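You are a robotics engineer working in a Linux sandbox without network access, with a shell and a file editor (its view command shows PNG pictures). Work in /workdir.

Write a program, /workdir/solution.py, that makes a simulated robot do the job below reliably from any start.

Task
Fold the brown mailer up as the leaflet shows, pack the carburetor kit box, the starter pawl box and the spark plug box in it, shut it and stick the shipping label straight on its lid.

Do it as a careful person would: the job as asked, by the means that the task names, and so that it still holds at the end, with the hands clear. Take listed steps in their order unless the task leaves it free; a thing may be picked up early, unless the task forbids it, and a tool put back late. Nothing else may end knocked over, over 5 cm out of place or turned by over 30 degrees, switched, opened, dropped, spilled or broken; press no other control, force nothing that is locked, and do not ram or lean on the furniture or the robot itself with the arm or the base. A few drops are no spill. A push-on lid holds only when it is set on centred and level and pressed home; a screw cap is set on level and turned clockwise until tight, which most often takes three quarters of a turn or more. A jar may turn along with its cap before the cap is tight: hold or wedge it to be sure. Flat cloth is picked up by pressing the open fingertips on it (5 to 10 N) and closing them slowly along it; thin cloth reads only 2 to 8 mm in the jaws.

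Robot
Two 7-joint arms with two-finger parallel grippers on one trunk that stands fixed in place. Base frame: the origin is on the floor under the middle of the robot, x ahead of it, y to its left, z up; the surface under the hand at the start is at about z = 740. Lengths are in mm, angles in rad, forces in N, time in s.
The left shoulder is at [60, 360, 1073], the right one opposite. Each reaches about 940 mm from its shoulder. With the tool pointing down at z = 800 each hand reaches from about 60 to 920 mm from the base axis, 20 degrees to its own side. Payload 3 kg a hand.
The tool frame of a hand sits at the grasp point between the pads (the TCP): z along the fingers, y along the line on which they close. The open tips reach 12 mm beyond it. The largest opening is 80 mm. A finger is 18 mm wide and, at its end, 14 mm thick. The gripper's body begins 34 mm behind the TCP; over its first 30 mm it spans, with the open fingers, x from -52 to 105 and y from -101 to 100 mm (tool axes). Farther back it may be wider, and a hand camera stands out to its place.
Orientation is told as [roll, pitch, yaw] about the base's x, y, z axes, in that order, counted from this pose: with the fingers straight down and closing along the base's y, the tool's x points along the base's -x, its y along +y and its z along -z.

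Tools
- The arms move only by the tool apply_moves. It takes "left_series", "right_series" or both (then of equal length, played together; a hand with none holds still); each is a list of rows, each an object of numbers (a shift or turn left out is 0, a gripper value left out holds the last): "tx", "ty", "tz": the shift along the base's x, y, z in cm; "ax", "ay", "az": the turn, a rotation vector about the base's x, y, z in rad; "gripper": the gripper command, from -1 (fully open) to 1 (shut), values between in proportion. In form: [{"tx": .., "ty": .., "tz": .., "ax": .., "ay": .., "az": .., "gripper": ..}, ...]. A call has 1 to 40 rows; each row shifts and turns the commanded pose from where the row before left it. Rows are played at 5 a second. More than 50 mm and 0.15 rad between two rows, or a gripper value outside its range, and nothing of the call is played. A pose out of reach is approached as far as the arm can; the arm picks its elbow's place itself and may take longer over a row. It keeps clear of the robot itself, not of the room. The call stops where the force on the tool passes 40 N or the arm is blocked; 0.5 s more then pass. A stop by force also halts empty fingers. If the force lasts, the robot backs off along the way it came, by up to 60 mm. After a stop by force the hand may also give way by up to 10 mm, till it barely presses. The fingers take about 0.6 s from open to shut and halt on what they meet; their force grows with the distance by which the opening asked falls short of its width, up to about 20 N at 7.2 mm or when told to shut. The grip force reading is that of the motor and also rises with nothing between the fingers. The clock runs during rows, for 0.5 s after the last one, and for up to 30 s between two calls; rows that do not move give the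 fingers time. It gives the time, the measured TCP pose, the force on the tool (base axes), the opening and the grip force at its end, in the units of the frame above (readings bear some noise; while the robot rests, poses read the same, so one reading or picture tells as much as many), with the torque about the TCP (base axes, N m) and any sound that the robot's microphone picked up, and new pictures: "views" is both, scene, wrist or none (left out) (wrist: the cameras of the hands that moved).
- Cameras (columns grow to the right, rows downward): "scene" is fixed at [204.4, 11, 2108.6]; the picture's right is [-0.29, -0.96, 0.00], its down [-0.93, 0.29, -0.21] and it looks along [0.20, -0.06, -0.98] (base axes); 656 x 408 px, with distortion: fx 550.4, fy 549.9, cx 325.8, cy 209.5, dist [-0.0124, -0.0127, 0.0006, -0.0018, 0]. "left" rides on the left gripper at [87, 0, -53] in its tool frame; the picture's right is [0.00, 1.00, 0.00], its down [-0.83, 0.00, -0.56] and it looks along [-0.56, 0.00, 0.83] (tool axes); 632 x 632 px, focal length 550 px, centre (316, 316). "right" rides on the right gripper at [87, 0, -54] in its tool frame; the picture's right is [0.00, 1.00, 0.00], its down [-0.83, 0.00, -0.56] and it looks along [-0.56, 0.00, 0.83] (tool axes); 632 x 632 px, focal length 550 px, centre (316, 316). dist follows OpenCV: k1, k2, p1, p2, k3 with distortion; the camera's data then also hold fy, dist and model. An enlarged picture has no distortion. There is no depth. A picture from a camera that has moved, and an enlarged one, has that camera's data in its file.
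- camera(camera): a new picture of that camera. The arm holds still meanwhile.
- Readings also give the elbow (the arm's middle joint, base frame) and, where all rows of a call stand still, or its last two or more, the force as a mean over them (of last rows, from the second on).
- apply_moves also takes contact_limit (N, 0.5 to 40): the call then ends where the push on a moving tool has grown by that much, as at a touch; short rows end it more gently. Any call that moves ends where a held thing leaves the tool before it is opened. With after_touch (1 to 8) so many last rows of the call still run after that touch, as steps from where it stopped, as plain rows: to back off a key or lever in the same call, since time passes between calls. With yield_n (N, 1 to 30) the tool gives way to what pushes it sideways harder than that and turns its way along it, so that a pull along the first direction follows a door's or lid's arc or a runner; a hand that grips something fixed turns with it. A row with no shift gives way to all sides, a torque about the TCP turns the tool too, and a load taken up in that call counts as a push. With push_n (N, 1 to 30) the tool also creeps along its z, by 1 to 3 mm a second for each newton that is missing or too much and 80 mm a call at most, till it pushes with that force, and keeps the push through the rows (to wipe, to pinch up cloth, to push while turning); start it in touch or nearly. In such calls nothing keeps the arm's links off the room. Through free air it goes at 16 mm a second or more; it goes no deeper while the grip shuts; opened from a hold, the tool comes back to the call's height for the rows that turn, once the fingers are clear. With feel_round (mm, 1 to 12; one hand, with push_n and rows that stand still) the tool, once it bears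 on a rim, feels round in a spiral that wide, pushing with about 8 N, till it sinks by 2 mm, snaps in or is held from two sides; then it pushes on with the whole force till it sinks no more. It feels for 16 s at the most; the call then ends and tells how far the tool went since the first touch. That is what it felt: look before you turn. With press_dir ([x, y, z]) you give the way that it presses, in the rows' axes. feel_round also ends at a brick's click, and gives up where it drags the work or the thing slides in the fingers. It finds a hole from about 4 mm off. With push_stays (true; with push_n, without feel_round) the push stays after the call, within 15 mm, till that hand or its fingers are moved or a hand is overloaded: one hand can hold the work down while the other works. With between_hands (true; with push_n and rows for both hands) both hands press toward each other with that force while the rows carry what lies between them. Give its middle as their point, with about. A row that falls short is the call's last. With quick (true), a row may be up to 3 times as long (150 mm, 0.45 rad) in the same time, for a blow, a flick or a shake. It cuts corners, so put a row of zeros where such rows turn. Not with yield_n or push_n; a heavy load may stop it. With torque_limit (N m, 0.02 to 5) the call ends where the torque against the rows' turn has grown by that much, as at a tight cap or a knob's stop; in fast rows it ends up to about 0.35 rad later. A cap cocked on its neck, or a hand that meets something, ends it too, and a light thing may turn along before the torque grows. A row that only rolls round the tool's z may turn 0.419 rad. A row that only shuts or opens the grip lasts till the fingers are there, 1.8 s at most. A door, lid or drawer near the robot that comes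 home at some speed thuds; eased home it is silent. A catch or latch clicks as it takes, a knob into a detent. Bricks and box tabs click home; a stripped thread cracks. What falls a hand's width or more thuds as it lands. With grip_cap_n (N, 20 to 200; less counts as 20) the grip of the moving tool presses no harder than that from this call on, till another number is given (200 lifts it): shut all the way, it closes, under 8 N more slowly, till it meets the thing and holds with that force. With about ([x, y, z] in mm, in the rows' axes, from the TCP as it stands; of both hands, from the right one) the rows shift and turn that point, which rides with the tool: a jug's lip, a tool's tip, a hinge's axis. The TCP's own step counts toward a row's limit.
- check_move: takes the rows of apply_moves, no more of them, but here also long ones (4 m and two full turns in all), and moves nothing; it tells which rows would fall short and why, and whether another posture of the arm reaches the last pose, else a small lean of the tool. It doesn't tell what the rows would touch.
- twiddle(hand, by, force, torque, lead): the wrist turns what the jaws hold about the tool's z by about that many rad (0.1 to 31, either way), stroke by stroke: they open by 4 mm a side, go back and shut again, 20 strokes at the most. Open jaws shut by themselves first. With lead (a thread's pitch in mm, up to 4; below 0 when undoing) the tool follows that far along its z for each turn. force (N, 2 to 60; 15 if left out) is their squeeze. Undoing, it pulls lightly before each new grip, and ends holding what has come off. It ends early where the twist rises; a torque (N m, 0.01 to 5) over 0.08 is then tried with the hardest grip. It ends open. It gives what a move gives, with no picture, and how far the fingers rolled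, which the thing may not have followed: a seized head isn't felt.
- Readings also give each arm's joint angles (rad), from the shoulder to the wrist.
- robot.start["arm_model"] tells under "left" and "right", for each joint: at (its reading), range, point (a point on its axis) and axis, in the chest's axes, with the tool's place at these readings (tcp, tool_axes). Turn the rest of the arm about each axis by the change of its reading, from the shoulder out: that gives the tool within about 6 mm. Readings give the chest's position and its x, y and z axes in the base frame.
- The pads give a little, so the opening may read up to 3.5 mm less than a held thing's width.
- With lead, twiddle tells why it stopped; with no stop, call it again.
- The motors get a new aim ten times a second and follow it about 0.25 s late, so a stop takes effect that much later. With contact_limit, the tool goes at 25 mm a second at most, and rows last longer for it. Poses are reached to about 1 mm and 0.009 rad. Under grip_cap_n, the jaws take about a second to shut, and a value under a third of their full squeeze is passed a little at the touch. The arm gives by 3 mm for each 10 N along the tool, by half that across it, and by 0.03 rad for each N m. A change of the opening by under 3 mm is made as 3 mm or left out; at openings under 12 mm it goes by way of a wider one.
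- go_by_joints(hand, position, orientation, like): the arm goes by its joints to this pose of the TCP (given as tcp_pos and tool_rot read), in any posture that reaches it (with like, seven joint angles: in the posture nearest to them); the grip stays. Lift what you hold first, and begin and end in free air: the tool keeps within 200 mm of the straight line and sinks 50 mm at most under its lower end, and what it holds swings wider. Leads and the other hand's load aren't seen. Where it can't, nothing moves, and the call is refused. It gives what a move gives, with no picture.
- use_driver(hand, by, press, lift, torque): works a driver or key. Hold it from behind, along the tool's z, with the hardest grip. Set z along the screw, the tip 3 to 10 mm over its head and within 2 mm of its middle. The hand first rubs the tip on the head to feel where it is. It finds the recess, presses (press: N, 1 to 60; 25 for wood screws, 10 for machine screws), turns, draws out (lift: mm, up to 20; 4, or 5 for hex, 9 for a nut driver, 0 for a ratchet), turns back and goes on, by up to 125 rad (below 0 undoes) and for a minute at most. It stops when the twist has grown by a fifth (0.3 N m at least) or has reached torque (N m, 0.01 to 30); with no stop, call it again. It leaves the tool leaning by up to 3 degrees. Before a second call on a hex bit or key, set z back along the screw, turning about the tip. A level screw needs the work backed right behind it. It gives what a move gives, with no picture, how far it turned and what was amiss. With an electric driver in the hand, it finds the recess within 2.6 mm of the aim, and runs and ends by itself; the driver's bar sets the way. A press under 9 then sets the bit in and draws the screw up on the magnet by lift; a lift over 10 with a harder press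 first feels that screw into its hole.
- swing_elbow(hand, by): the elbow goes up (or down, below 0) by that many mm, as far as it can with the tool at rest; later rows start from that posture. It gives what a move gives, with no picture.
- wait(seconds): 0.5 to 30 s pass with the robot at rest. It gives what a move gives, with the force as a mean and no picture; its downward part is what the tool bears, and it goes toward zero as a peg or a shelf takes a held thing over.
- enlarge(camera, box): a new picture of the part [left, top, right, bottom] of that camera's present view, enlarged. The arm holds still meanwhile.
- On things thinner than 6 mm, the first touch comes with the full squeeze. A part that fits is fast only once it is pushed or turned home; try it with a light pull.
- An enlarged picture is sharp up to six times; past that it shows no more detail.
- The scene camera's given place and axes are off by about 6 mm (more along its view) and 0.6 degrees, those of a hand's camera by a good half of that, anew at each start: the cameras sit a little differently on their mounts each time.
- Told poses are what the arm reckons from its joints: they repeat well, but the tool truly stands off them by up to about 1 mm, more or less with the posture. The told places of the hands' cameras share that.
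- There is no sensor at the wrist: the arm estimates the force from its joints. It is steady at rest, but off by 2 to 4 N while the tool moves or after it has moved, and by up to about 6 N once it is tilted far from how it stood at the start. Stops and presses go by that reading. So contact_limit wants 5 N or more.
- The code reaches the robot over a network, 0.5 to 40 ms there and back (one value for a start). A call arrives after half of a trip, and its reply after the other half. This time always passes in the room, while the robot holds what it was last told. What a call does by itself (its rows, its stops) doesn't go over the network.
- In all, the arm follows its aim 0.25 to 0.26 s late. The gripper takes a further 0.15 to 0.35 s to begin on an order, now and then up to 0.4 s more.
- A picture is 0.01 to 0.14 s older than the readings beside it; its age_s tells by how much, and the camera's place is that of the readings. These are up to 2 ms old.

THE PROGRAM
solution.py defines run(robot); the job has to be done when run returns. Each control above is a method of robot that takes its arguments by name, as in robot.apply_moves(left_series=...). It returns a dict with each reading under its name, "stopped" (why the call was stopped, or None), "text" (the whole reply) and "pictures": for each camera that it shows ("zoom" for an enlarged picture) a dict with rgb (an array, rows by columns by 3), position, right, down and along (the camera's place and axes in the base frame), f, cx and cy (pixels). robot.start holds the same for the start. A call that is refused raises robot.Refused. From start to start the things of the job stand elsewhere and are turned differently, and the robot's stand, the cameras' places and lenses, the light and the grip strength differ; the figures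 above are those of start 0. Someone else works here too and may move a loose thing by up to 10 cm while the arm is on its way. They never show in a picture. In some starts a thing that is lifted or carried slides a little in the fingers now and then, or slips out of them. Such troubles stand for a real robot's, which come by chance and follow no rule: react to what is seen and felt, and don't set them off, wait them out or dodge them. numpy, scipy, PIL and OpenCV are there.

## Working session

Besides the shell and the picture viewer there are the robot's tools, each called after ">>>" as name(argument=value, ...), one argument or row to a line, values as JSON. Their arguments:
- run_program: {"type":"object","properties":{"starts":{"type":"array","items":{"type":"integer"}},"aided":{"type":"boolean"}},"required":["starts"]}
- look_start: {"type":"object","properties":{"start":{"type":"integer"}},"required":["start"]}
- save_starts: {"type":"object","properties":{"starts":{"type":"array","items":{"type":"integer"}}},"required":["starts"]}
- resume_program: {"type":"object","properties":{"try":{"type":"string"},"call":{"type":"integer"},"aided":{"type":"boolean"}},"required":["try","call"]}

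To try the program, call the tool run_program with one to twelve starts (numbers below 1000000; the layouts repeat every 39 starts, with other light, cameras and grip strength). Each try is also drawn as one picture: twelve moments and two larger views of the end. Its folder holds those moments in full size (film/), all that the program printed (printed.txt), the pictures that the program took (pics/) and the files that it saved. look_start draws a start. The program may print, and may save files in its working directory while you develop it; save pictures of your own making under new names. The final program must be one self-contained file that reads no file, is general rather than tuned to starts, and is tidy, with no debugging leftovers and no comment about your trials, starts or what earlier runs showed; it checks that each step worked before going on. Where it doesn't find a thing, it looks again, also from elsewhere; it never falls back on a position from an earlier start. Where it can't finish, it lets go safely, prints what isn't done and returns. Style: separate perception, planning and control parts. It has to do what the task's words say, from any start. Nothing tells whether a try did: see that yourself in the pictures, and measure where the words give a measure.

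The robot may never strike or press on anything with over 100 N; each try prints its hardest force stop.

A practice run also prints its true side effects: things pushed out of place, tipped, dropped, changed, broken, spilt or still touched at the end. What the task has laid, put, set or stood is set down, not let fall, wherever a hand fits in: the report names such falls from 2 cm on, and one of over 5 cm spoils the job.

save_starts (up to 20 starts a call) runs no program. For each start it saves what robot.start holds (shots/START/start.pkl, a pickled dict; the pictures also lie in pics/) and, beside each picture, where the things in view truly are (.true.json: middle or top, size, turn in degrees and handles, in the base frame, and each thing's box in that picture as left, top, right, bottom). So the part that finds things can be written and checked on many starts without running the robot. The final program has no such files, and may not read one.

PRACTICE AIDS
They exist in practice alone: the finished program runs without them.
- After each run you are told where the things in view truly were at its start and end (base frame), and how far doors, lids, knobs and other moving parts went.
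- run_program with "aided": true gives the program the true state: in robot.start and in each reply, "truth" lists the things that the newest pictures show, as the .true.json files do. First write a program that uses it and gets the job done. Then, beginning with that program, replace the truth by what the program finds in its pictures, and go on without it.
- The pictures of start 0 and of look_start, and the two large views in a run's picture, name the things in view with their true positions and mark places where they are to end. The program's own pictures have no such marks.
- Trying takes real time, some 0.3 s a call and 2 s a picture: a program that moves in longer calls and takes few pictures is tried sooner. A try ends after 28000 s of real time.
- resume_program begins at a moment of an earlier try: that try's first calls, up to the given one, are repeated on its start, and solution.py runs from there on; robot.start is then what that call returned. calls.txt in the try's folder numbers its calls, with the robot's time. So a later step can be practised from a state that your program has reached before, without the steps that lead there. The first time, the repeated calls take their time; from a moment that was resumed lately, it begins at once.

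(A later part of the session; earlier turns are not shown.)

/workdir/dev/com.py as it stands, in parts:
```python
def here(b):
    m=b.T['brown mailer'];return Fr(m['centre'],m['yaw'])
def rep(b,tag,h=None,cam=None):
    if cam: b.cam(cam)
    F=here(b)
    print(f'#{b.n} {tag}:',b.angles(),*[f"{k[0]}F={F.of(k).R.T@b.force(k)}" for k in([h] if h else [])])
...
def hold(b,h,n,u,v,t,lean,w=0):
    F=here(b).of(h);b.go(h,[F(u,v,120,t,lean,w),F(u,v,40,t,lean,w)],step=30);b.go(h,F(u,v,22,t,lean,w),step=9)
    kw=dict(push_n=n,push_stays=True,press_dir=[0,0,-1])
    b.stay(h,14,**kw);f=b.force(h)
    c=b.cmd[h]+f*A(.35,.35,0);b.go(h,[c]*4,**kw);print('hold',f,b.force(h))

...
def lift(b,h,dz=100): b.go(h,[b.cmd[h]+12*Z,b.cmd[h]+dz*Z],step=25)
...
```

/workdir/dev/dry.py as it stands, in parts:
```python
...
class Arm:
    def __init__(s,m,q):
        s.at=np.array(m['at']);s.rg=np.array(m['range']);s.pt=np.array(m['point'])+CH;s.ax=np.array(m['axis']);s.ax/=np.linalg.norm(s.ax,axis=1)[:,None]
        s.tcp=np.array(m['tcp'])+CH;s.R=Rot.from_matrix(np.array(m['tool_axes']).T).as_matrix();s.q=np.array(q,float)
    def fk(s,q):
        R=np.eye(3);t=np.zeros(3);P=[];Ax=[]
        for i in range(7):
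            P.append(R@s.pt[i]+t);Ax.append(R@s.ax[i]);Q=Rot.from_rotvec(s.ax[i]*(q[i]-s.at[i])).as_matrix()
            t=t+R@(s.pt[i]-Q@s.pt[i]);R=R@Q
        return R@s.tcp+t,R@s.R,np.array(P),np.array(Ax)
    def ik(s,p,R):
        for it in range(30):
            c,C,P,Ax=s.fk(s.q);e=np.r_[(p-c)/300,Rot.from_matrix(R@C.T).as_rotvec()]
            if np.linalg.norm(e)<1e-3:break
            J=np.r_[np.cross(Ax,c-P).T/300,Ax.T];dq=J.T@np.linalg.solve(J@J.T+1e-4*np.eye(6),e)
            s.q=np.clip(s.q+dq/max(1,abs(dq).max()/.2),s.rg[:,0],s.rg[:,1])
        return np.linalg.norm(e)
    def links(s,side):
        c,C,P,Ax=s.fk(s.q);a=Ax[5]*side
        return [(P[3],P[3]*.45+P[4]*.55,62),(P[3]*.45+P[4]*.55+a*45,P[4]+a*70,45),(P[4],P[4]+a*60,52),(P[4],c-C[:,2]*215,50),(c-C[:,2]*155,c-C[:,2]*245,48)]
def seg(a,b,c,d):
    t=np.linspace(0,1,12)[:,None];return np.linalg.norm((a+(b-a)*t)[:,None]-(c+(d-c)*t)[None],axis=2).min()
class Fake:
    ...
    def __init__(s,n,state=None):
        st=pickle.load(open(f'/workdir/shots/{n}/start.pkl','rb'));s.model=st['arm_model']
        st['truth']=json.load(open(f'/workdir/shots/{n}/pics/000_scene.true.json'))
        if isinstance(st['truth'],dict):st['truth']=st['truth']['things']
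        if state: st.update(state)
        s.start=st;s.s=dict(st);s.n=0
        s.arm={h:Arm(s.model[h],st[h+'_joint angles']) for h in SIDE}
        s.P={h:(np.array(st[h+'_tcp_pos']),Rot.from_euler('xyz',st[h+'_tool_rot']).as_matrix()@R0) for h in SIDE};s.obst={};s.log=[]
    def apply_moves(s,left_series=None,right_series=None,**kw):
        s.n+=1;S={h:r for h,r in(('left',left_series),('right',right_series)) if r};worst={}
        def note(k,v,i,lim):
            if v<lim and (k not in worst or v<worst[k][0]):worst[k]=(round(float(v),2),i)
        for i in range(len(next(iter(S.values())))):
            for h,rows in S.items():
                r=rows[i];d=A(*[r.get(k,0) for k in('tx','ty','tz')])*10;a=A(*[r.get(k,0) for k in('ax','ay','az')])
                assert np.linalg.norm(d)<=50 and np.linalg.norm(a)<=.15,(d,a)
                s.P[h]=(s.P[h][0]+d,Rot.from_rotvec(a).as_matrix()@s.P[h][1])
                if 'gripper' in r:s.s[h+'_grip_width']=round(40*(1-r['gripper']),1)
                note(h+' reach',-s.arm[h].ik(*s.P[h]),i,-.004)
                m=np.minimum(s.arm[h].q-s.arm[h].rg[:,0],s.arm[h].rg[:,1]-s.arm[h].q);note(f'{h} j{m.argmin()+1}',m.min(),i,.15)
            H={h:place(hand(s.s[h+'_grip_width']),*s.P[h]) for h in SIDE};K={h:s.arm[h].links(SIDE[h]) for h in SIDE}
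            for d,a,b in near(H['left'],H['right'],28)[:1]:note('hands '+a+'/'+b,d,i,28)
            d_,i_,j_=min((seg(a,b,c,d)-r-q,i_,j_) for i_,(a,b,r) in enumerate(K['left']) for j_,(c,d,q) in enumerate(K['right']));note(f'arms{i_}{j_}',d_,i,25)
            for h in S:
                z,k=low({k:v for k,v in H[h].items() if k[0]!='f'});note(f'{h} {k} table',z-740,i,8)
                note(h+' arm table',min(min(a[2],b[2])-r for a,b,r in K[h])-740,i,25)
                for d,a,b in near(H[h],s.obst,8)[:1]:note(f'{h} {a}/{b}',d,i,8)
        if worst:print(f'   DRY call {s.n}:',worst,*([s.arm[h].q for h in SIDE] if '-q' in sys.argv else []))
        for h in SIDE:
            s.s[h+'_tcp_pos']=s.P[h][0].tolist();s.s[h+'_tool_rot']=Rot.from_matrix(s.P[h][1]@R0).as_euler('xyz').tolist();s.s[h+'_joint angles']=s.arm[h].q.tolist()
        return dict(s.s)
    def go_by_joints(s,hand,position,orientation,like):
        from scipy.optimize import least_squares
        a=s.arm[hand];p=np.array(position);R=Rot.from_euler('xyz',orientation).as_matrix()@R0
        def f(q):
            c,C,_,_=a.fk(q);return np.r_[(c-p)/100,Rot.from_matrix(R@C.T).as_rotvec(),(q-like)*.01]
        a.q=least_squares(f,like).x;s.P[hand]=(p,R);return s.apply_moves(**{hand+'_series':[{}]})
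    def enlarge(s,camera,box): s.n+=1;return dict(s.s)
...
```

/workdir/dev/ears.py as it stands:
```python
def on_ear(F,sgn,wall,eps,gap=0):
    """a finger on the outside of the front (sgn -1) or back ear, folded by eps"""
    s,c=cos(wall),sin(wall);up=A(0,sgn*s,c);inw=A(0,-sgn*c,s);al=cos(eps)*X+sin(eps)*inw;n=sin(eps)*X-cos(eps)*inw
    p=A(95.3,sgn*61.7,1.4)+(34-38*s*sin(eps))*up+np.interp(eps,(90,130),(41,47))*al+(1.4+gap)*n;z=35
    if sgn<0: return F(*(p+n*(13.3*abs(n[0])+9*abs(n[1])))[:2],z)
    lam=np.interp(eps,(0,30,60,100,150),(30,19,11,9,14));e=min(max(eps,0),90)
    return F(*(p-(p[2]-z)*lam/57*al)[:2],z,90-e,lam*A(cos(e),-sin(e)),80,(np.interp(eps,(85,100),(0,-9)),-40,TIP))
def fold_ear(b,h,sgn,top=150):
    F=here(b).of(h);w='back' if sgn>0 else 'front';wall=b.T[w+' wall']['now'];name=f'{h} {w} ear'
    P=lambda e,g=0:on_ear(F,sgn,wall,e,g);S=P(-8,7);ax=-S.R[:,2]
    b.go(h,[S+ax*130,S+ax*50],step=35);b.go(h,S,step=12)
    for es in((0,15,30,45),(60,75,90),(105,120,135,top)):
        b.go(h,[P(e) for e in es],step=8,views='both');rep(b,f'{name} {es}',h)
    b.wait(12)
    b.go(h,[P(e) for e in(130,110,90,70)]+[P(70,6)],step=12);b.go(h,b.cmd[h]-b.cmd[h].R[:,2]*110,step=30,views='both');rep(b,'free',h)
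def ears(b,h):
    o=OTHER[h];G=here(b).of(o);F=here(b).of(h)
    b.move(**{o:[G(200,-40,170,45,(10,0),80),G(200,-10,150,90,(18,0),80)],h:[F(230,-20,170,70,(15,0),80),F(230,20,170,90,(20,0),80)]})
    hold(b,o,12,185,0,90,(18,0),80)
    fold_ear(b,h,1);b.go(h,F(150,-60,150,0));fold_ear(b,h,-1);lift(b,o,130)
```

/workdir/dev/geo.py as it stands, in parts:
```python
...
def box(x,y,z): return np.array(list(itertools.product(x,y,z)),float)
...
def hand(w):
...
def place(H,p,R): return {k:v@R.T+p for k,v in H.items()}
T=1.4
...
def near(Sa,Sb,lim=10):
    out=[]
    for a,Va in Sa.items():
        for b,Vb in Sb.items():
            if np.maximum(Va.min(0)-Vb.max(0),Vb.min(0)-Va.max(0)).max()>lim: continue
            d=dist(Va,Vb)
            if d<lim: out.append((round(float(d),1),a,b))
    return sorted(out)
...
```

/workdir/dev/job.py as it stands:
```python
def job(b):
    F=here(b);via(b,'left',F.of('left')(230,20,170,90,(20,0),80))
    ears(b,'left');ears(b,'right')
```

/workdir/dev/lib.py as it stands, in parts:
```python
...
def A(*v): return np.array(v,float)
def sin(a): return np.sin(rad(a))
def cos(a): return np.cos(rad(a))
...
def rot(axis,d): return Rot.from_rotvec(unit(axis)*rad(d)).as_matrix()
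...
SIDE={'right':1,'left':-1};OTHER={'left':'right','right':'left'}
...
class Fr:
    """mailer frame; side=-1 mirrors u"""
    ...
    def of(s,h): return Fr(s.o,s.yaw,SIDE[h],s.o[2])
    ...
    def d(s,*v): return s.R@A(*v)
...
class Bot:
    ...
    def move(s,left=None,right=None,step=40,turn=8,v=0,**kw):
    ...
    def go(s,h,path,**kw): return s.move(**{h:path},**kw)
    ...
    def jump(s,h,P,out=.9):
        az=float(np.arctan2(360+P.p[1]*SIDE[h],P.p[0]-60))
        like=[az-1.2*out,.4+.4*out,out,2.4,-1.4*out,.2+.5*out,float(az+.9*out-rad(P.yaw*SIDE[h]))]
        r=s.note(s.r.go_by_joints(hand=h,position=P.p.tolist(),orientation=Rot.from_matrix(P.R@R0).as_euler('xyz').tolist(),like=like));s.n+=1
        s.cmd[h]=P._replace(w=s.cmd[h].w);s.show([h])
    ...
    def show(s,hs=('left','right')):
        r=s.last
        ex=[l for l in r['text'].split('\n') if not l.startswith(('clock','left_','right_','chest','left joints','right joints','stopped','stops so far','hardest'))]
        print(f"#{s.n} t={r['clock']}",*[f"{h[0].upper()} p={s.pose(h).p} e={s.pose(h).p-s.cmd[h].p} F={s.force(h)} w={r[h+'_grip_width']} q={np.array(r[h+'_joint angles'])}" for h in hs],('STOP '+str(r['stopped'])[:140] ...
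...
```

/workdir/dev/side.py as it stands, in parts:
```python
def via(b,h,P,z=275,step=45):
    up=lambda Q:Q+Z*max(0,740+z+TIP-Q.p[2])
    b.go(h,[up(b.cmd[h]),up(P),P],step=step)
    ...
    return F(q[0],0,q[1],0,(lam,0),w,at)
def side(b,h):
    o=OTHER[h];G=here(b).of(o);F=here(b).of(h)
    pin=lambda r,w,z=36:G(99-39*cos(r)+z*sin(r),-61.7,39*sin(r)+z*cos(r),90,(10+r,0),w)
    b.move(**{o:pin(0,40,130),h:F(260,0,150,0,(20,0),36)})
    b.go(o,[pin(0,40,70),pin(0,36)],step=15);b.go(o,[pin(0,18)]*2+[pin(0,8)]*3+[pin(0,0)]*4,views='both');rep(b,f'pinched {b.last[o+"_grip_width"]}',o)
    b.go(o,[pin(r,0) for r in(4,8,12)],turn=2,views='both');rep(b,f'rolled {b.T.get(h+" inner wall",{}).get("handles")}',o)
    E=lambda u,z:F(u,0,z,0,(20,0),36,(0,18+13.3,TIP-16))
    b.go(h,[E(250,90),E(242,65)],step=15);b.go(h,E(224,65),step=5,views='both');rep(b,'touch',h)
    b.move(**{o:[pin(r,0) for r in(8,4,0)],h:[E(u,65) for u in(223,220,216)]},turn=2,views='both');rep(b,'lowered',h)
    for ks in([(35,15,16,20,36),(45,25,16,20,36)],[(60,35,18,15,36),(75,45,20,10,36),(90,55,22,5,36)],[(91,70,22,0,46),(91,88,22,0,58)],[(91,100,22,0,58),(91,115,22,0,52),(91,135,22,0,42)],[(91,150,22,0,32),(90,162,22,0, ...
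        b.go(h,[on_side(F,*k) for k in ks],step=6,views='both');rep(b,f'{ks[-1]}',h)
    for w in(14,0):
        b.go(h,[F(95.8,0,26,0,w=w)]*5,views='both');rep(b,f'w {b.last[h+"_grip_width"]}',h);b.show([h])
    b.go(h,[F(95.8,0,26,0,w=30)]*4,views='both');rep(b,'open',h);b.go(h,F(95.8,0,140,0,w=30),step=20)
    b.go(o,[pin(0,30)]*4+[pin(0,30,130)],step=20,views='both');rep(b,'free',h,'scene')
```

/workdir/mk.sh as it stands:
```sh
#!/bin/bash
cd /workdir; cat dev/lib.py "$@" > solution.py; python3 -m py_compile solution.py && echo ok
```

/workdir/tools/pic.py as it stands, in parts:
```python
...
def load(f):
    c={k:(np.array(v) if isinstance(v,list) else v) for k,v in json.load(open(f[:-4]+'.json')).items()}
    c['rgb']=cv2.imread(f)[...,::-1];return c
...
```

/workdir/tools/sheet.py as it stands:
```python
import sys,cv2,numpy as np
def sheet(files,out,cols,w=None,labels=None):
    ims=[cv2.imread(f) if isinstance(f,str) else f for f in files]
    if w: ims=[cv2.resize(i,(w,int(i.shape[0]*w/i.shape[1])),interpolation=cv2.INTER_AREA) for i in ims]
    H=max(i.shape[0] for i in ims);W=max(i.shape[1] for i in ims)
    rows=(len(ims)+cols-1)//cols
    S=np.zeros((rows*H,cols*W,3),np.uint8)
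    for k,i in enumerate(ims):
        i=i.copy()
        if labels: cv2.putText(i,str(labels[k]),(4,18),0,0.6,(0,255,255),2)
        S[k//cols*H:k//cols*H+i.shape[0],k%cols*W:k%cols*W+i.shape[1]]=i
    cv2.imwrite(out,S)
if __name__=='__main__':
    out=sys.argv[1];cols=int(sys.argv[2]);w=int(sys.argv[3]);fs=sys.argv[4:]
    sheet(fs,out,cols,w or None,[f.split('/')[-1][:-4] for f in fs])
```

View /workdir/v/leaf.png

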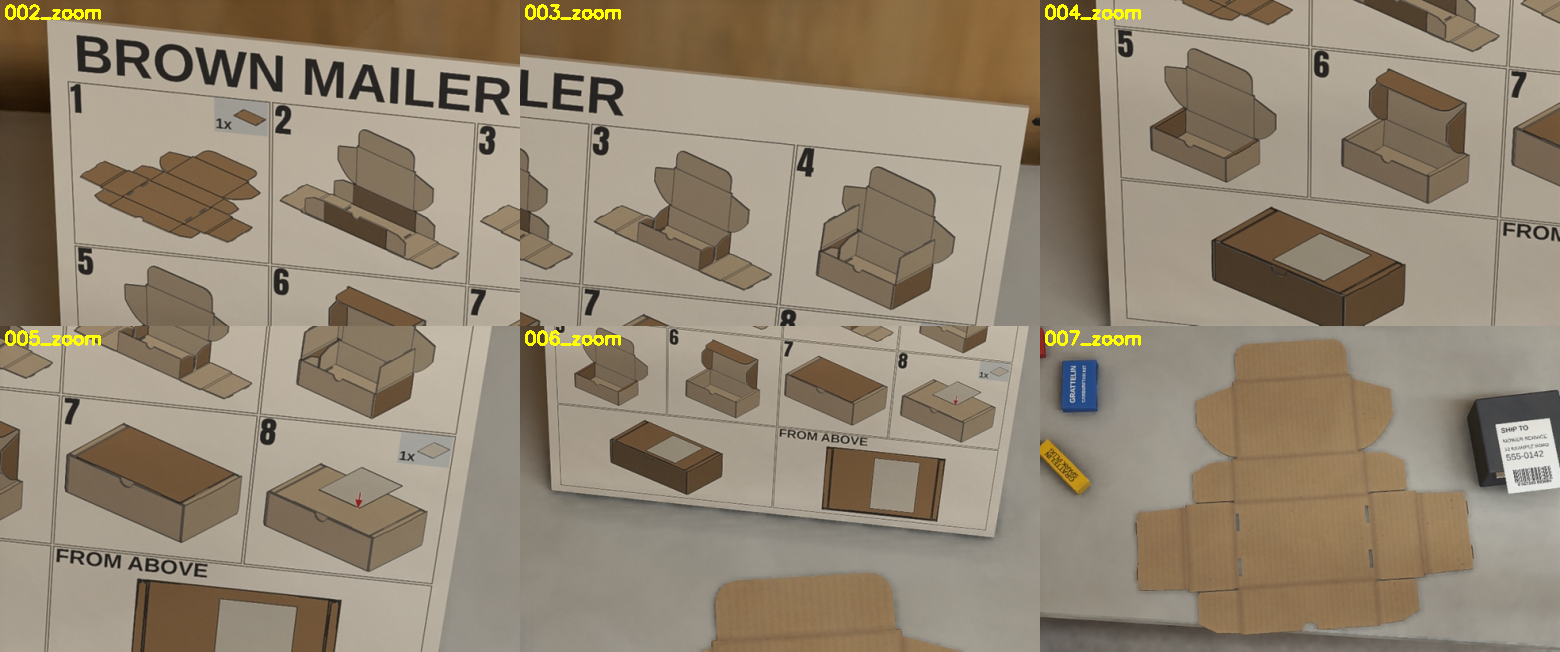

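```bash
cd /workdir && python3 tools/sheet.py v/a.png 4 400 runs/048_start24/pics/{097,101,105,106}_left.png runs/048_start24/pics/{123,131,132,133}_right.png
```

```text
(no output)
```

View /workdir/v/a.png

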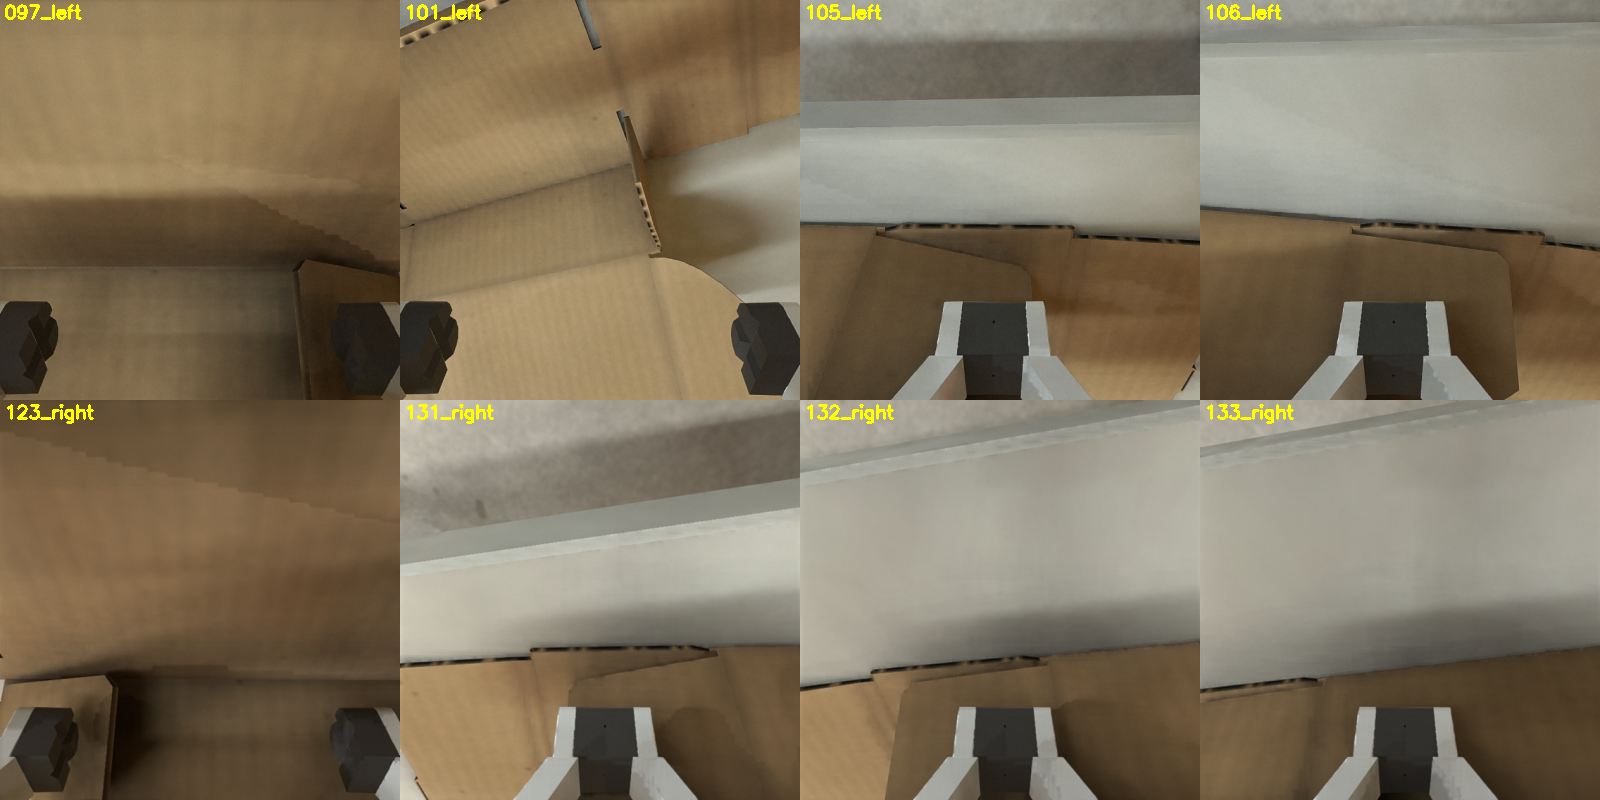

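```bash
cd /workdir && python3 - <<'E'
import re
s=open('dev/ears.py').read()
s=s[:s.index('def ears(b,h)')]+'''def pin(G,r,w,z=36,u=66,tilt=5):
    """fingers round the front wall; r rolls the blank about the side crease on the hand's own side"""
    return G(99-(99-u)*cos(r)+z*sin(r),-61.7-z*sin(tilt),(99-u)*sin(r)+z*cos(r),90,(12+r,-tilt),w)
def pinch(b,o):
    h=OTHER[o];G=here(b).of(o);F=here(b).of(h)
    b.move(**{o:[pin(G,0,40,170)+G.d(60,0,0),pin(G,0,40,130)],h:[F(230,-20,180,70,(15,0),80),F(230,20,170,90,(20,0),80)]})
    b.go(o,[pin(G,0,40,70),pin(G,0,36)],step=15);b.go(o,[pin(G,0,18)]*2+[pin(G,0,8)]*3+[pin(G,0,0)]*4,views='both');rep(b,f'pinched {b.last[o+"_grip_width"]}',o)
    return G
def unpinch(b,o,G):
    b.go(o,[pin(G,0,30)]*4+[pin(G,0,30,150)],step=20,views='both');rep(b,'unpinched',o)
def ears(b,h):
    F=here(b).of(h);fold_ear(b,h,1);b.go(h,F(150,-60,150,0));fold_ear(b,h,-1)
'''
open('dev/ears.py','w').write(s)
s=open('dev/side.py').read()
a=s.index('def side(b,h)');c=s.index("    E=lambda u,z")
s=s[:a]+'''def side(b,h,G):
    o=OTHER[h];F=here(b).of(h);b.go(h,F(260,0,150,0,(20,0),36))
    b.go(o,[pin(G,r,0) for r in(4,8,12)],turn=2,views='both');rep(b,f'rolled {b.T.get(h+" inner wall",{}).get("handles")}',o)
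'''+s[c:]
s=s.replace('[pin(r,0) for r in(8,4,0)]','[pin(G,r,0) for r in(8,4,0)]')
s=s[:s.index("    b.go(o,[pin(0,30)]")]
open('dev/side.py','w').write(s)
open('dev/job.py','w').write('''def job(b):
    F=here(b);via(b,'left',F.of('left')(230,20,170,90,(20,0),80))
    G=pinch(b,'right');ears(b,'left');unpinch(b,'right',G)
    G=pinch(b,'left');ears(b,'right');side(b,'right',G);unpinch(b,'left',G)
''')
E
./mk.sh dev/com.py dev/ears.py dev/side.py dev/job.py && python3 dev/dry.py 24 runs/047_start24/last.pkl; python3 -c "
import json
for t in json.load(open('shots/24/pics/000_scene.true.json')): print(t['name'],t.get('centre'),t.get('size'),t.get('yaw'))" 2>&1 | grep -v 'brown mailer '
```

```text
ok
   DRY call 8: {'hands body/blk': (16.0, 3), 'hands body/body': (11.3, 5)}
   DRY call 9: {'hands body/body': (-29.8, 7), 'arms24': (23.25, 7)}
   DRY call 11: {'hands body/body': (-24.4, 0), 'hands body/blk': (16.7, 8)}
   DRY call 12: {'hands body/blk': (22.7, 0)}
   DRY call 18: {'hands body/blk': (5.8, 7)}
   DRY call 20: {'hands body/blk': (10.8, 0)}
   DRY call 23: {'left j4': (0.1, 11)}
   DRY call 29: {'hands blk/body': (16.0, 3), 'hands body/body': (11.3, 5), 'arms12': (22.58, 5)}
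   DRY call 30: {'hands body/body': (-29.8, 7), 'arms12': (0.55, 7), 'arms14': (2.63, 5)}
   DRY call 32: {'hands body/body': (-24.4, 0), 'arms12': (2.33, 0), 'arms14': (3.2, 1), 'hands blk/body': (16.7, 8)}
   DRY call 33: {'hands blk/body': (22.7, 0)}
   DRY call 39: {'hands blk/body': (5.8, 7), 'arms12': (11.95, 7)}
   DRY call 41: {'hands blk/body': (10.8, 0), 'arms12': (17.61, 0)}
   DRY call 49: {'arms11': (22.24, 18)}
   DRY call 50: {'arms11': (12.69, 4)}
   DRY call 51: {'arms11': (-1.6, 4)}
   DRY call 52: {'arms11': (1.67, 0)}
   DRY call 53: {'arms11': (11.58, 4)}
   DRY call 54: {'arms11': (11.58, 4)}
   DRY call 55: {'arms11': (11.58, 3)}
   DRY call 56: {'arms11': (9.35, 0)}
dry done 57 calls {'right': [0.73, 0.1, -0.07, 2.48, 0.01, 0.57, 0.67], 'left': [1.46, -0.22, -0.84, 2.85, -0.15, 0.25, -0.83]}
Traceback (most recent call last):
  File "<string>", line 3, in <module>
    for t in json.load(open('shots/24/pics/000_scene.true.json')): print(t['name'],t.get('centre'),t.get('size'),t.get('yaw'))
                                                                         ~^^^^^^^^
TypeError: string indices must be integers, not 'str'
```

```bash
cd /workdir && python3 - <<'E'
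s=open('dev/ears.py').read()
s=s[:s.index('def pinch(b,o)')].replace('(12+r,-tilt)','(17+r,-tilt)')+'''def pinch(b,o):
    G=here(b).of(o)
    b.go(o,[pin(G,0,40,130)+G.d(60,0,0),pin(G,0,40,110)])
    b.go(o,[pin(G,0,40,70),pin(G,0,36)],step=15);b.go(o,[pin(G,0,18)]*2+[pin(G,0,8)]*3+[pin(G,0,0)]*4,views='both');rep(b,f'pinched {b.last[o+"_grip_width"]}',o)
    return G
def unpinch(b,o,G):
    b.go(o,[pin(G,0,30)]*4+[pin(G,0,30,130)],step=20,views='both');rep(b,'unpinched',o)
def ears(b,h,back=True):
    o=OTHER[h];G=here(b).of(o);F=here(b).of(h)
    if back:
        b.move(**{o:[G(200,-40,170,90,(10,0),80),G(200,-10,150,90,(18,0),80)],h:[F(230,-20,170,70,(15,0),80),F(230,20,170,90,(20,0),80)]})
        hold(b,o,12,185,0,90,(18,0),80);fold_ear(b,h,1)
    lift(b,o,130);b.go(h,F(150,-60,150,0));G=pinch(b,o);fold_ear(b,h,-1);return G
'''
open('dev/ears.py','w').write(s)
open('dev/job.py','w').write('''def job(b):
    G=ears(b,'left',False);unpinch(b,'right',G)
    G=ears(b,'right');side(b,'right',G);unpinch(b,'left',G)
''')
E
cat > tools/state.py <<'E'
"""make a dry state: python3 tools/state.py base.pkl out.pkl  (hands at given poses)"""
E
./mk.sh dev/com.py dev/ears.py dev/side.py dev/job.py && python3 dev/dry.py 24 runs/047_start24/last.pkl -q; python3 -c "
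import json
for t in json.load(open('shots/24/pics/000_scene.true.json'))['things']: print(t['name'],t.get('centre'),t.get('size'),t.get('yaw'))" 2>&1 | grep -v 'brown mailer [a-z]'
```

```text
ok
   DRY call 2: {'hands body/body': (-13.2, 14), 'arms14': (18.0, 14), 'arms24': (19.54, 15), 'hands l7/body': (-30.9, 19)} [-0.3  0.1  1.2  2.3 -0.4  0.7  1.2] [-1.7  0.4  2.1  2.8 -0.5  0.6  0.9]
   DRY call 3: {'hands body/body': (-22.5, 2)} [ 0.2  0.1  0.7  2.7  0.7  0.1 -1.4] [-1.7  0.4  2.1  2.8 -0.5  0.6  0.9]
   DRY call 10: {'hands body/blk': (6.0, 7), 'arms12': (8.18, 7)} [ 0.2  0.4  0.6  2.6  0.6 -0.2 -1.4] [-1.7 -0.4  2.5  2.5  0.8  0.4  0.1]
   DRY call 12: {'hands body/blk': (11.1, 0), 'arms12': (16.68, 0)} [ 0.2  0.4  0.6  2.6  0.6 -0.2 -1.4] [-1.8 -0.4  2.5  2.6  0.8  0.3 -0.1]
   DRY call 29: {'right j1': (0.14, 2)} [ 2.7  0.3 -2.   2.7  0.5  0.6  0.3] [-1.5  0.8  1.6  2.7 -0.9  0.6 -0.7]
   DRY call 33: {'right j1': (0.0, 1)} [ 2.   0.2 -1.1  2.8  0.4  0.3  0.4] [-0.3  0.5  0.6  2.6 -1.7  0.   0.3]
   DRY call 37: {'hands blk/body': (6.0, 7)} [ 1.5  0.5 -0.7  2.4  0.8  0.5  0.2] [-0.3  0.5  0.6  2.6 -1.7  0.   0.3]
   DRY call 39: {'hands blk/body': (11.1, 0)} [ 1.5  0.4 -0.7  2.5  0.8  0.4  0.1] [-0.3  0.5  0.6  2.6 -1.7  0.   0.3]
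   DRY call 47: {'right j1': (0.09, 18)} [ 2.8 -0.4 -2.2  2.5 -0.6  0.4  1. ] [-0.2  0.5  0.5  2.5 -1.7 -0.   0.4]
   DRY call 48: {'right j1': (0.0, 1)} [ 2.9 -0.4 -2.3  2.4 -0.7  0.5  1.2] [-0.2  0.5  0.5  2.5 -1.7 -0.   0.4]
   DRY call 49: {'right j1': (0.0, 0)} [ 2.9 -0.6 -2.3  2.4 -0.9  0.6  1.4] [-0.2  0.5  0.5  2.5 -1.7 -0.   0.4]
   DRY call 50: {'right j1': (0.0, 0)} [ 2.9 -0.6 -2.3  2.4 -1.   0.5  1.4] [-0.2  0.5  0.5  2.5 -1.7 -0.   0.4]
   DRY call 51: {'right j1': (0.0, 0)} [ 2.9 -0.6 -2.3  2.4 -1.   0.5  1.4] [-0.2  0.5  0.5  2.5 -1.7 -0.   0.4]
   DRY call 52: {'right j1': (0.0, 0)} [ 2.9 -0.6 -2.3  2.4 -1.   0.5  1.4] [-0.2  0.5  0.5  2.5 -1.7 -0.   0.4]
   DRY call 53: {'right j1': (0.0, 0)} [ 2.9 -0.6 -2.3  2.4 -1.   0.5  1.4] [-0.2  0.5  0.5  2.5 -1.7 -0.   0.4]
   DRY call 54: {'right j1': (0.05, 0)} [ 2.5 -0.4 -1.9  2.4 -0.6  0.7  1.1] [-0.2  0.5  0.5  2.5 -1.7 -0.   0.4]
dry done 55 calls {'right': [2.48, -0.39, -1.86, 2.44, -0.62, 0.68, 1.12], 'left': [-1.14, 0.4, 1.55, 2.81, -0.88, 0.2, -0.37]}
brown mailer [501.0, -9.0, 741.0] [196.0, 123.0, 3.0] -89.0
carburetor kit box [618.0, 336.0, 748.0] [75.0, 50.0, 17.0] 94.0
starter pawl box [731.0, 319.0, 748.0] [60.0, 42.0, 17.0] 43.0
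spark plug box [448.0, 355.0, 751.0] [88.0, 24.0, 22.0] -173.0
shipping label [490.0, -388.0, 815.0] [76.0, 100.0, 0.0] -67.0
```

```bash
cd /workdir && python3 - <<'E'
s=open('dev/ears.py').read()
s=s.replace("    if sgn<0: return F(*(p+n*(13.3*abs(n[0])+9*abs(n[1])))[:2],z)\n","    if sgn<0:\n        t=np.interp(eps,(60,150),(0,-25));return F(*(p+n*(13.3*abs(sin(eps-t))+9*abs(cos(eps-t))))[:2],z,t)\n")
open('dev/ears.py','w').write(s)
s=open('dev/dry.py').read()
s=s.replace("s.q=np.array(q,float)\n","s.q=np.array(q,float);s.home=s.q.copy()\n",1)
s=s.replace("        for it in range(30):\n            c,C,P,Ax=s.fk(s.q);","        c,C,P,Ax=s.fk(s.q);n=np.linalg.svd(np.r_[np.cross(Ax,c-P).T/300,Ax.T])[2][-1];s.q=s.q+n*np.clip(.3*n[:3]@(s.home-s.q)[:3],-.03,.03)\n        for it in range(30):\n            c,C,P,Ax=s.fk(s.q);")
s=s.replace("a.q=least_squares(f,like).x;","a.q=least_squares(f,like).x;a.home=a.q.copy();")
open('dev/dry.py','w').write(s)
open('dev/job.py','w').write('''def job(b):
    F=here(b);via(b,'left',F.of('left')(230,20,170,90,(20,0),80))
    G=ears(b,'left');unpinch(b,'right',G);b.show()
    G=ears(b,'right');b.show();side(b,'right',G);unpinch(b,'left',G);b.show()
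''')
E
./mk.sh dev/com.py dev/ears.py dev/side.py dev/job.py && python3 dev/dry.py 24 runs/047_start24/last.pkl -q
```

```text
ok
   DRY call 24: {'hands body/body': (20.6, 8), 'left j7': (0.11, 8)} [ 0.3  0.4  0.4  2.7 -0.2 -0.2 -0.7] [-0.7  0.9  1.2  2.4 -1.4  0.9  2. ]
   DRY call 51: {'hands body/body': (20.6, 8)} [ 0.4  0.4  0.3  2.4 -0.3  0.3  1.5] [-0.8  0.9  1.1  2.6 -1.8  0.4  0.2]
dry done 69 calls {'right': [-0.31, 0.18, 0.95, 2.47, -0.26, 0.58, 0.87], 'left': [-1.14, 0.69, 1.5, 2.75, -1.27, 0.44, -0.11]}
```

```bash
cd /workdir && sed -i 's/(60,150),(0,-25)/(60,150),(0,-18)/' dev/ears.py && python3 - <<'E'
s=open('dev/dry.py').read()
s=s.replace("s.obst={};s.log=[]","""s.obst={};s.log=[]
        for t in json.load(open(f'/workdir/shots/{n}/pics/000_scene.true.json'))['things']:
            R=rot(Z,t.get('yaw',0))
            if t['name']=='shipping label': s.obst['feeder']=box((-60,60),(-50,92),(-75,0))@R.T+t['centre']
            elif t['name'].endswith(' box'): s.obst[t['name']]=box(*[(-a/2,a/2) for a in t['size']])@R.T+t['centre']""")
open('dev/dry.py','w').write(s)
E
./mk.sh dev/com.py dev/ears.py dev/side.py dev/job.py && python3 dev/dry.py 24 runs/047_start24/last.pkl
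```

```text
ok
   DRY call 24: {'hands body/body': (18.9, 7)}
   DRY call 26: {'hands body/body': (26.9, 0)}
   DRY call 51: {'hands body/body': (18.9, 7)}
   DRY call 53: {'hands body/body': (26.9, 0)}
   DRY call 57: {'right body/feeder': (-17.0, 7)}
   DRY call 58: {'right body/feeder': (-13.1, 0)}
   DRY call 59: {'right body/feeder': (-1.0, 0)}
dry done 69 calls {'right': [-0.31, 0.18, 0.95, 2.47, -0.26, 0.58, 0.87], 'left': [-1.14, 0.69, 1.5, 2.75, -1.27, 0.44, -0.11]}
```

```bash
cd /workdir && python3 - <<'E'
s=open('dev/ears.py').read()
s+='''def shift(b,o,G,dx,dy):
    N=Fr(G.o+A(dx,dy,0),G.yaw,G.side);b.go(o,pin(N,0,0),step=8,views='scene')
    if b.dry:
        for t in b.r.s['truth']:
            if t['name']=='brown mailer':t['centre']=N.o.tolist()
        b.note(b.r.s)
    rep(b,f'shifted {N.o}');return N
'''
open('dev/ears.py','w').write(s)
s=open('dev/job.py').read().replace("side(b,'right',G)","G=shift(b,'left',G,-10,45);side(b,'right',G)")
open('dev/job.py','w').write(s)
s=open('dev/side.py').read().replace("o=OTHER[h];F=here(b).of(h)","o=OTHER[h];F=G.of(h)")
open('dev/side.py','w').write(s)
E
./mk.sh dev/com.py dev/ears.py dev/side.py dev/job.py && python3 dev/dry.py 24 runs/047_start24/last.pkl
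```

```text
ok
   DRY call 24: {'hands body/body': (18.9, 7)}
   DRY call 26: {'hands body/body': (26.9, 0)}
   DRY call 51: {'hands body/body': (18.9, 7)}
   DRY call 53: {'hands body/body': (26.9, 0)}
dry done 70 calls {'right': [-0.22, 0.27, 0.94, 2.39, -0.37, 0.63, 1.03], 'left': [-1.39, 0.56, 1.62, 2.88, -1.11, 0.31, -0.32]}
```

>>> resume_program(
  try="047_start24",
  call=60,
  aided=true,
)

```text
start 24: the program ran to its end; ended at 283 s after 47 calls; force stops 0; side effects: po box front is still touched; picture: runs/049_start24/film.png
truly, at the start (base frame, mm): brown mailer middle [501.0, -9.0, 741.0], turned -89.0 degrees; carburetor kit box middle [618.0, 336.0, 748.0], turned 94.0 degrees; brown mailer inside top [505.0, -9.0, 743.0], turned -89.0 degrees; starter pawl box middle [731.0, 319.0, 748.0], turned 43.0 degrees; spark plug box middle [448.0, 355.0, 751.0], turned -173.0 degrees; shipping label middle [490.0, -388.0, 815.0], turned -67.0 degrees; brown mailer right outer wall middle [504.0, -140.0, 741.0], turned to 0.0 degrees (shut 90.0, open 0.0); brown mailer right back ear middle [596.0, -130.0, 741.0], turned to 0.0 degrees (shut 90.0, open 0.0); brown mailer right wall top middle [505.0, -176.0, 741.0], turned to 0.0 degrees (shut 90.0, open 0.0); brown mailer left inner wall middle [496.0, 193.0, 741.0], turned to 0.0 degrees (shut 90.0, open 0.0); brown mailer right inner wall middle [505.0, -211.0, 741.0], turned to 0.0 degrees (shut 90.0, open 0.0); brown mailer back wall middle [595.0, -7.0, 741.0], turned to -0.0 degrees (shut 90.0, open 0.0); brown mailer left wall top middle [497.0, 158.0, 741.0], turned to 0.0 degrees (shut 90.0, open 0.0); brown mailer right lid wing middle [691.0, -116.0, 741.0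], turned to 0.0 degrees (shut 90.0, open 0.0); brown mailer front wall middle [407.0, -11.0, 741.0], turned to 0.0 degrees (shut 90.0, open 0.0); brown mailer left outer wall middle [498.0, 122.0, 741.0], turned to 0.0 degrees (shut 90.0, open 0.0)
truly, at the end (base frame, mm): brown mailer middle [436.0, 30.0, 742.0], turned -91.0 degrees; carburetor kit box middle [618.0, 336.0, 748.0], turned 94.0 degrees; brown mailer inside top [440.0, 29.0, 743.0], turned -91.0 degrees; starter pawl box middle [731.0, 319.0, 748.0], turned 43.0 degrees; spark plug box middle [448.0, 355.0, 751.0], turned -173.0 degrees; shipping label middle [490.0, -388.0, 815.0], turned -67.0 degrees; brown mailer left front ear middle [402.0, 126.0, 775.0], turned to 89.1 degrees (shut 90.0, open 0.0); brown mailer front wall middle [372.0, 31.0, 774.0], turned to 85.0 degrees (shut 90.0, open 0.0); brown mailer left outer wall middle [439.0, 161.0, 742.0], turned to 0.0 degrees (shut 90.0, open 0.0); brown mailer left back ear middle [486.0, 124.0, 781.0], turned to 87.5 degrees (shut 90.0, open 0.0); brown mailer left wall top middle [440.0, 196.0, 742.0], turned to -0.1 degrees (shut 90.0, open 0.0); brown mailer right front ear middle [366.0, -91.0, 772.0], turned to -6.5 degrees (shut 90.0, open 0.0); brown mailer left inner wall middle [441.0, 232.0, 742.0], turned to 0.1 degrees (shut 90.0, open 0.0); brown mailer back wall middle [510.0, 28.0, 772.0], turned to 68.0 degrees (shut 90.0, open 0.0); brown mailer right outer wall middle [433.0, -101.0, 742.0], turned to 0.0 degrees (shut 90.0, open 0.0); brown mailer right back ear middle [481.0, -66.0, 781.0], turned to 90.3 degrees (shut 90.0, open 0.0)
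truly, parts that move: brown mailer right outer wall turns from 90 (shut) to 0 (open) degrees: 0 at the start, 0 to 0.2 on the way, 0 at the end; brown mailer right back ear turns from 90 (shut) to 0 (open) degrees: 0 at the start, -1.1 to 151.8 on the way, 90.3 at the end; brown mailer right wall top turns from 90 (shut) to 0 (open) degrees: 0 at the start, -0.1 to 0 on the way, -0.1 at the end; brown mailer left inner wall turns from 90 (shut) to 0 (open) degrees: 0 at the start, 0 to 0.1 on the way, 0.1 at the end; brown mailer right inner wall turns from 90 (shut) to 0 (open) degrees: 0 at the start, 0 to 0.2 on the way, 0.1 at the end; brown mailer back wall turns from 90 (shut) to 0 (open) degrees: -0 at the start, -0 to 84.6 on the way, 68 at the end; brown mailer left wall top turns from 90 (shut) to 0 (open) degrees: 0 at the start, -0.1 to 0 on the way, -0.1 at the end; brown mailer right lid wing turns from 90 (shut) to 0 (open) degrees: 0 at the start, 0 to 0 on the way, 0 at the end
hold [ 0.2 -0.7 12.1] [ 0.  -0.7 10.5]
#9 left back ear (0, 15, 30, 45): Lbe=40 Lfe=-6 Rbe=-1 Rfe=-6 | [438.0, 30.0, 742.0] -91.0 t0 lF=[0.6 1.5 1. ]
#10 left back ear (60, 75, 90): Lbe=91 Lfe=-6 Rbe=-1 Rfe=-6 back=85 front=85 | [438.0, 30.0, 742.0] -91.0 t0 lF=[ 1.8  1.5 -0.6]
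#11 left back ear (105, 120, 135, 150): Lbe=148 Rbe=-1 Rfe=-6 back=70 front=85 lid=-22 | [438.0, 29.0, 741.0] -91.0 t0 lF=[0.2 0.8 2.3]
#14 free: Lbe=88 Lfe=-6 Rbe=-1 Rfe=-6 lid=-22 | [438.0, 29.0, 742.0] -91.0 t0 lF=[-0.4  1.6  1.8]
#19 pinched 2.9: Lbe=88 Rbe=-1 Rfe=-6 back=70 front=85 | [438.0, 29.0, 742.0] -92.0 t0 rF=[-0.3 -0.5  0.3]
#22 left front ear (0, 15, 30, 45): Lbe=88 Lfe=46 Rbe=-1 Rfe=-6 front=85 | [441.0, 26.0, 742.0] -94.0 t0 lF=[-1.  -0.5  2. ]
#23 left front ear (60, 75, 90): Lbe=88 Lfe=100 Rbe=-1 Rfe=-6 front=85 | [439.0, 28.0, 742.0] -92.0 t0 lF=[0.6 0.9 1.1]
#24 left front ear (105, 120, 135, 150): Lbe=88 Lfe=150 Rbe=-1 Rfe=-6 back=69 front=85 | [438.0, 29.0, 742.0] -92.0 t0 lF=[0.9 1.2 0.2]
#27 free: Lbe=88 Lfe=89 Rbe=-1 Rfe=-6 back=69 front=85 | [438.0, 29.0, 742.0] -92.0 t0 lF=[-1.7  1.2  0.4]
#28 unpinched: Lbe=88 Lfe=89 Rfe=-6 front=85 | [438.0, 29.0, 741.0] -92.0 t0 rF=[0.7 0.2 0.1]
#28 t=234.2 L p=[408.7 161.5 896.7] e=[-0.   0.6 -0.5] F=[ 1.  -1.9  0.4] w=0.0 q=[ 0.7 -0.1 -0.1  2.7 -0.   0.5  0.5] R p=[362.3 -40.6 878.3] e=[-0.4 -1.3 -3.3] F=[ 0.2 -0.7  0.1] w=29.8 q=[-0.8  0.4  1.3  2.7 -1.   0.2 -0.1] 
hold [-1.6 -1.3 11.6] [ 0.9 -1.4 13.7]
#36 right back ear (0, 15, 30, 45): Lbe=88 Lfe=89 Rbe=40 Rfe=-6 back=83 | [437.0, 29.0, 742.0] -92.0 t0 rF=[ 0.3 -0.5  0.2]
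#37 right back ear (60, 75, 90): Lbe=88 Lfe=89 Rbe=89 back=82 front=85 lid=-22 | [437.0, 29.0, 742.0] -92.0 t0 rF=[ 1.3  0.5 -0.7]
#38 right back ear (105, 120, 135, 150): Lbe=88 Lfe=89 Rbe=152 back=68 front=87 lid=-22 | [437.0, 29.0, 742.0] -92.0 t0 rF=[-1.4 -1.2 -0.4]
#41 free: Lbe=88 Lfe=89 Rbe=90 back=68 front=85 lid=-22 | [437.0, 29.0, 742.0] -92.0 t0 rF=[-0.8 -0.5 -0.5]
#46 pinched 2.9: Lbe=88 Lfe=89 Rbe=90 back=68 front=85 | [436.0, 30.0, 742.0] -91.0 t0 lF=[-0.1  1.1  1.1]
#47 t=282.7 R p=[ 358.6 -110.5  905.3] e=[14.1 -8.8 68.1] F=[-0.5  0.7 -1. ] w=0.0 q=[-0.3 -0.3  1.1  2.7  0.5  0.6  0.4]  right hand out of reach, approached as far as the arm can: row 2 (row 2: the arm would meet the other arm; short by 18.0 mm and 0.0 rad)
ENDED None
```

```bash
cd /workdir && cat > /tmp/c.py <<'E'
import sys;sys.path.insert(0,'dev')
from dry import *
st=pickle.load(open(sys.argv[1],'rb'));f=Fake(24,st)
K={h:f.arm[h].links(SIDE[h]) for h in SIDE}
for h in SIDE: print(h,st[h+'_joint angles'],st[h+'_elbow'],st[h+'_tcp_pos']);print(f.arm[h].fk(f.arm[h].q)[2])
print(np.array([[seg(a,b,c,d)-r-q for c,d,q in K['right']] for a,b,r in K['left']]))
H={h:place(hand(st[h+'_grip_width']),*f.P[h]) for h in SIDE};print(near(H['left'],H['right'],80)[:3])
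E
python3 /tmp/c.py runs/049_start24/last.pkl; python3 tools/sheet.py v/a.png 2 800 $(ls runs/049_start24/film/* | tail -2); ls runs/049_start24/film
```

```text
right [-0.33, -0.316, 1.112, 2.735, 0.506, 0.609, 0.365] [24.1, -269.8, 1384.9] [358.6, -110.5, 905.3]
[[  60.  -360.  1073. ]
 [  60.  -360.  1073. ]
 [ -33.  -328.2 1373.4]
 [  23.9 -269.4 1384.7]
 [ 274.8 -139.6 1111.7]
 [ 274.8 -139.6 1111.7]
 [ 358.1 -110.6 1005. ]]
left [1.623, 0.436, -0.768, 2.59, 1.758, 0.415, -2.37] [106.8, 170.0, 1334.1] [372.8, 100.6, 784.3]
[[  60.   360.  1073. ]
 [  60.   360.  1073. ]
 [  53.   226.7 1359.5]
 [ 107.5  170.1 1334.4]
 [ 292.8  103.1  994.7]
 [ 292.8  103.1  994.7]
 [ 365.3  130.3  879.7]]
[[219.4 107.1 109.9 169.1 175.5]
 [212.5  69.4  70.8 100.3  80.3]
 [269.8  91.   89.5 103.9  81.3]
 [294.7 120.8 121.1 156.2 134.8]
 [360.9 190.1 190.2 203.7 187.5]]
[]
00_156s.png
01_165s.png
02_178s.png
03_193s.png
04_206s.png
05_213s.png
06_228s.png
07_234s.png
08_251s.png
09_255s.png
10_271s.png
11_283s.png
```

View /workdir/v/a.png

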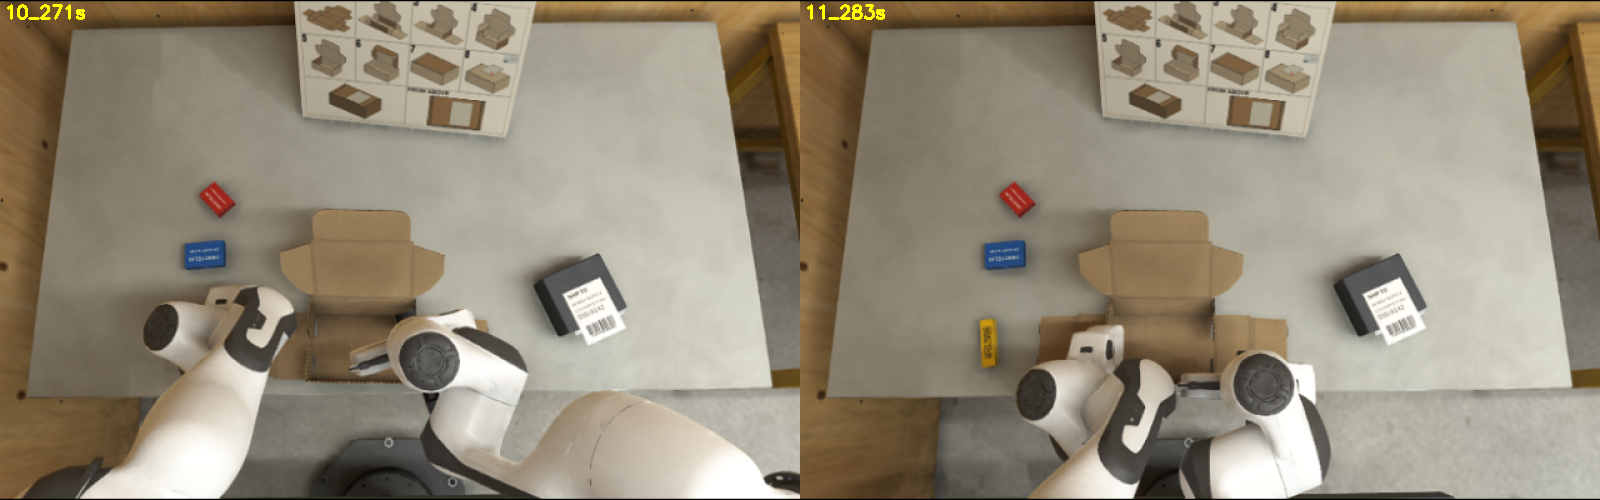

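```bash
cd /workdir && python3 - <<'E'
s=open('dev/dry.py').read()
s=s.replace("        c,C,P,Ax=s.fk(s.q);n=np.linalg.svd(np.r_[np.cross(Ax,c-P).T/300,Ax.T])[2][-1];s.q=s.q+n*np.clip(.3*n[:3]@(s.home-s.q)[:3],-.03,.03)\n","")
s=s.replace("            for h in S:\n                z,k=low","""            for h in SIDE:
                V=np.r_[H[h]['body'],H[h]['cam'],H[h]['blk']];note(h+' hand/arm',min(seg(a,b,v,v)-r for a,b,r in K[OTHER[h]] for v in V),i,45)
            for h in S:
                z,k=low""")
s=s.replace("a.q=least_squares(f,like).x;","q0=a.q;a.q=least_squares(f,like).x;dv=[a.fk(q0+(a.q-q0)*t)[0]-(s.P[hand][0]*(1-t)+p*t) for t in np.linspace(0,1,9)];print(f'   jump {s.n+1} {hand} dq {abs(a.q-q0).max():.2f} off {np.abs(dv).max(0)} sink {np.min(dv,0)[2]:.0f}',a.q);")
open('dev/dry.py','w').write(s)
s=open('dev/ears.py').read()
s=s.replace("    b.go(o,[pin(G,0,40,130)+G.d(60,0,0),pin(G,0,40,110)])\n","    b.go(o,pin(G,0,40,130)+G.d(60,0,0));b.jump(o,b.cmd[o],.8);b.go(o,pin(G,0,40,110))\n")
s=s.replace("        hold(b,o,12","        b.jump(o,b.cmd[o],.7);b.jump(h,b.cmd[h],.5);hold(b,o,12")
s=s.replace("b.go(h,F(150,-60,150,0));G=","b.go(h,F(150,-60,150,0));b.jump(h,b.cmd[h],.5);G=")
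open('dev/ears.py','w').write(s)
s=open('dev/side.py').read().replace("b.go(h,F(260,0,150,0,(20,0),36))","b.go(h,F(260,0,150,0,(20,0),36));b.jump(h,b.cmd[h],.6)")
open('dev/side.py','w').write(s)
open('dev/job.py','w').write('''def job(b):
    unpinch(b,'left',here(b).of('left'))
    G=ears(b,'right',False);b.show();G=shift(b,'left',G,-10,45);side(b,'right',G);unpinch(b,'left',G);b.show()
''')
E
./mk.sh dev/com.py dev/ears.py dev/side.py dev/job.py && python3 dev/dry.py 24 runs/049_start24/last.pkl -q
```

```text
ok
   DRY call 1: {'right hand/arm': (18.3, 0)} [-0.3 -0.3  1.1  2.7  0.5  0.6  0.4] [ 1.6 -0.1 -0.9  2.9  0.6  0.1 -1.4]
dry done 1 calls {'right': [-0.33, -0.32, 1.11, 2.74, 0.51, 0.61, 0.36], 'left': [1.59, -0.13, -0.86, 2.85, 0.56, 0.13, -1.41]}
```

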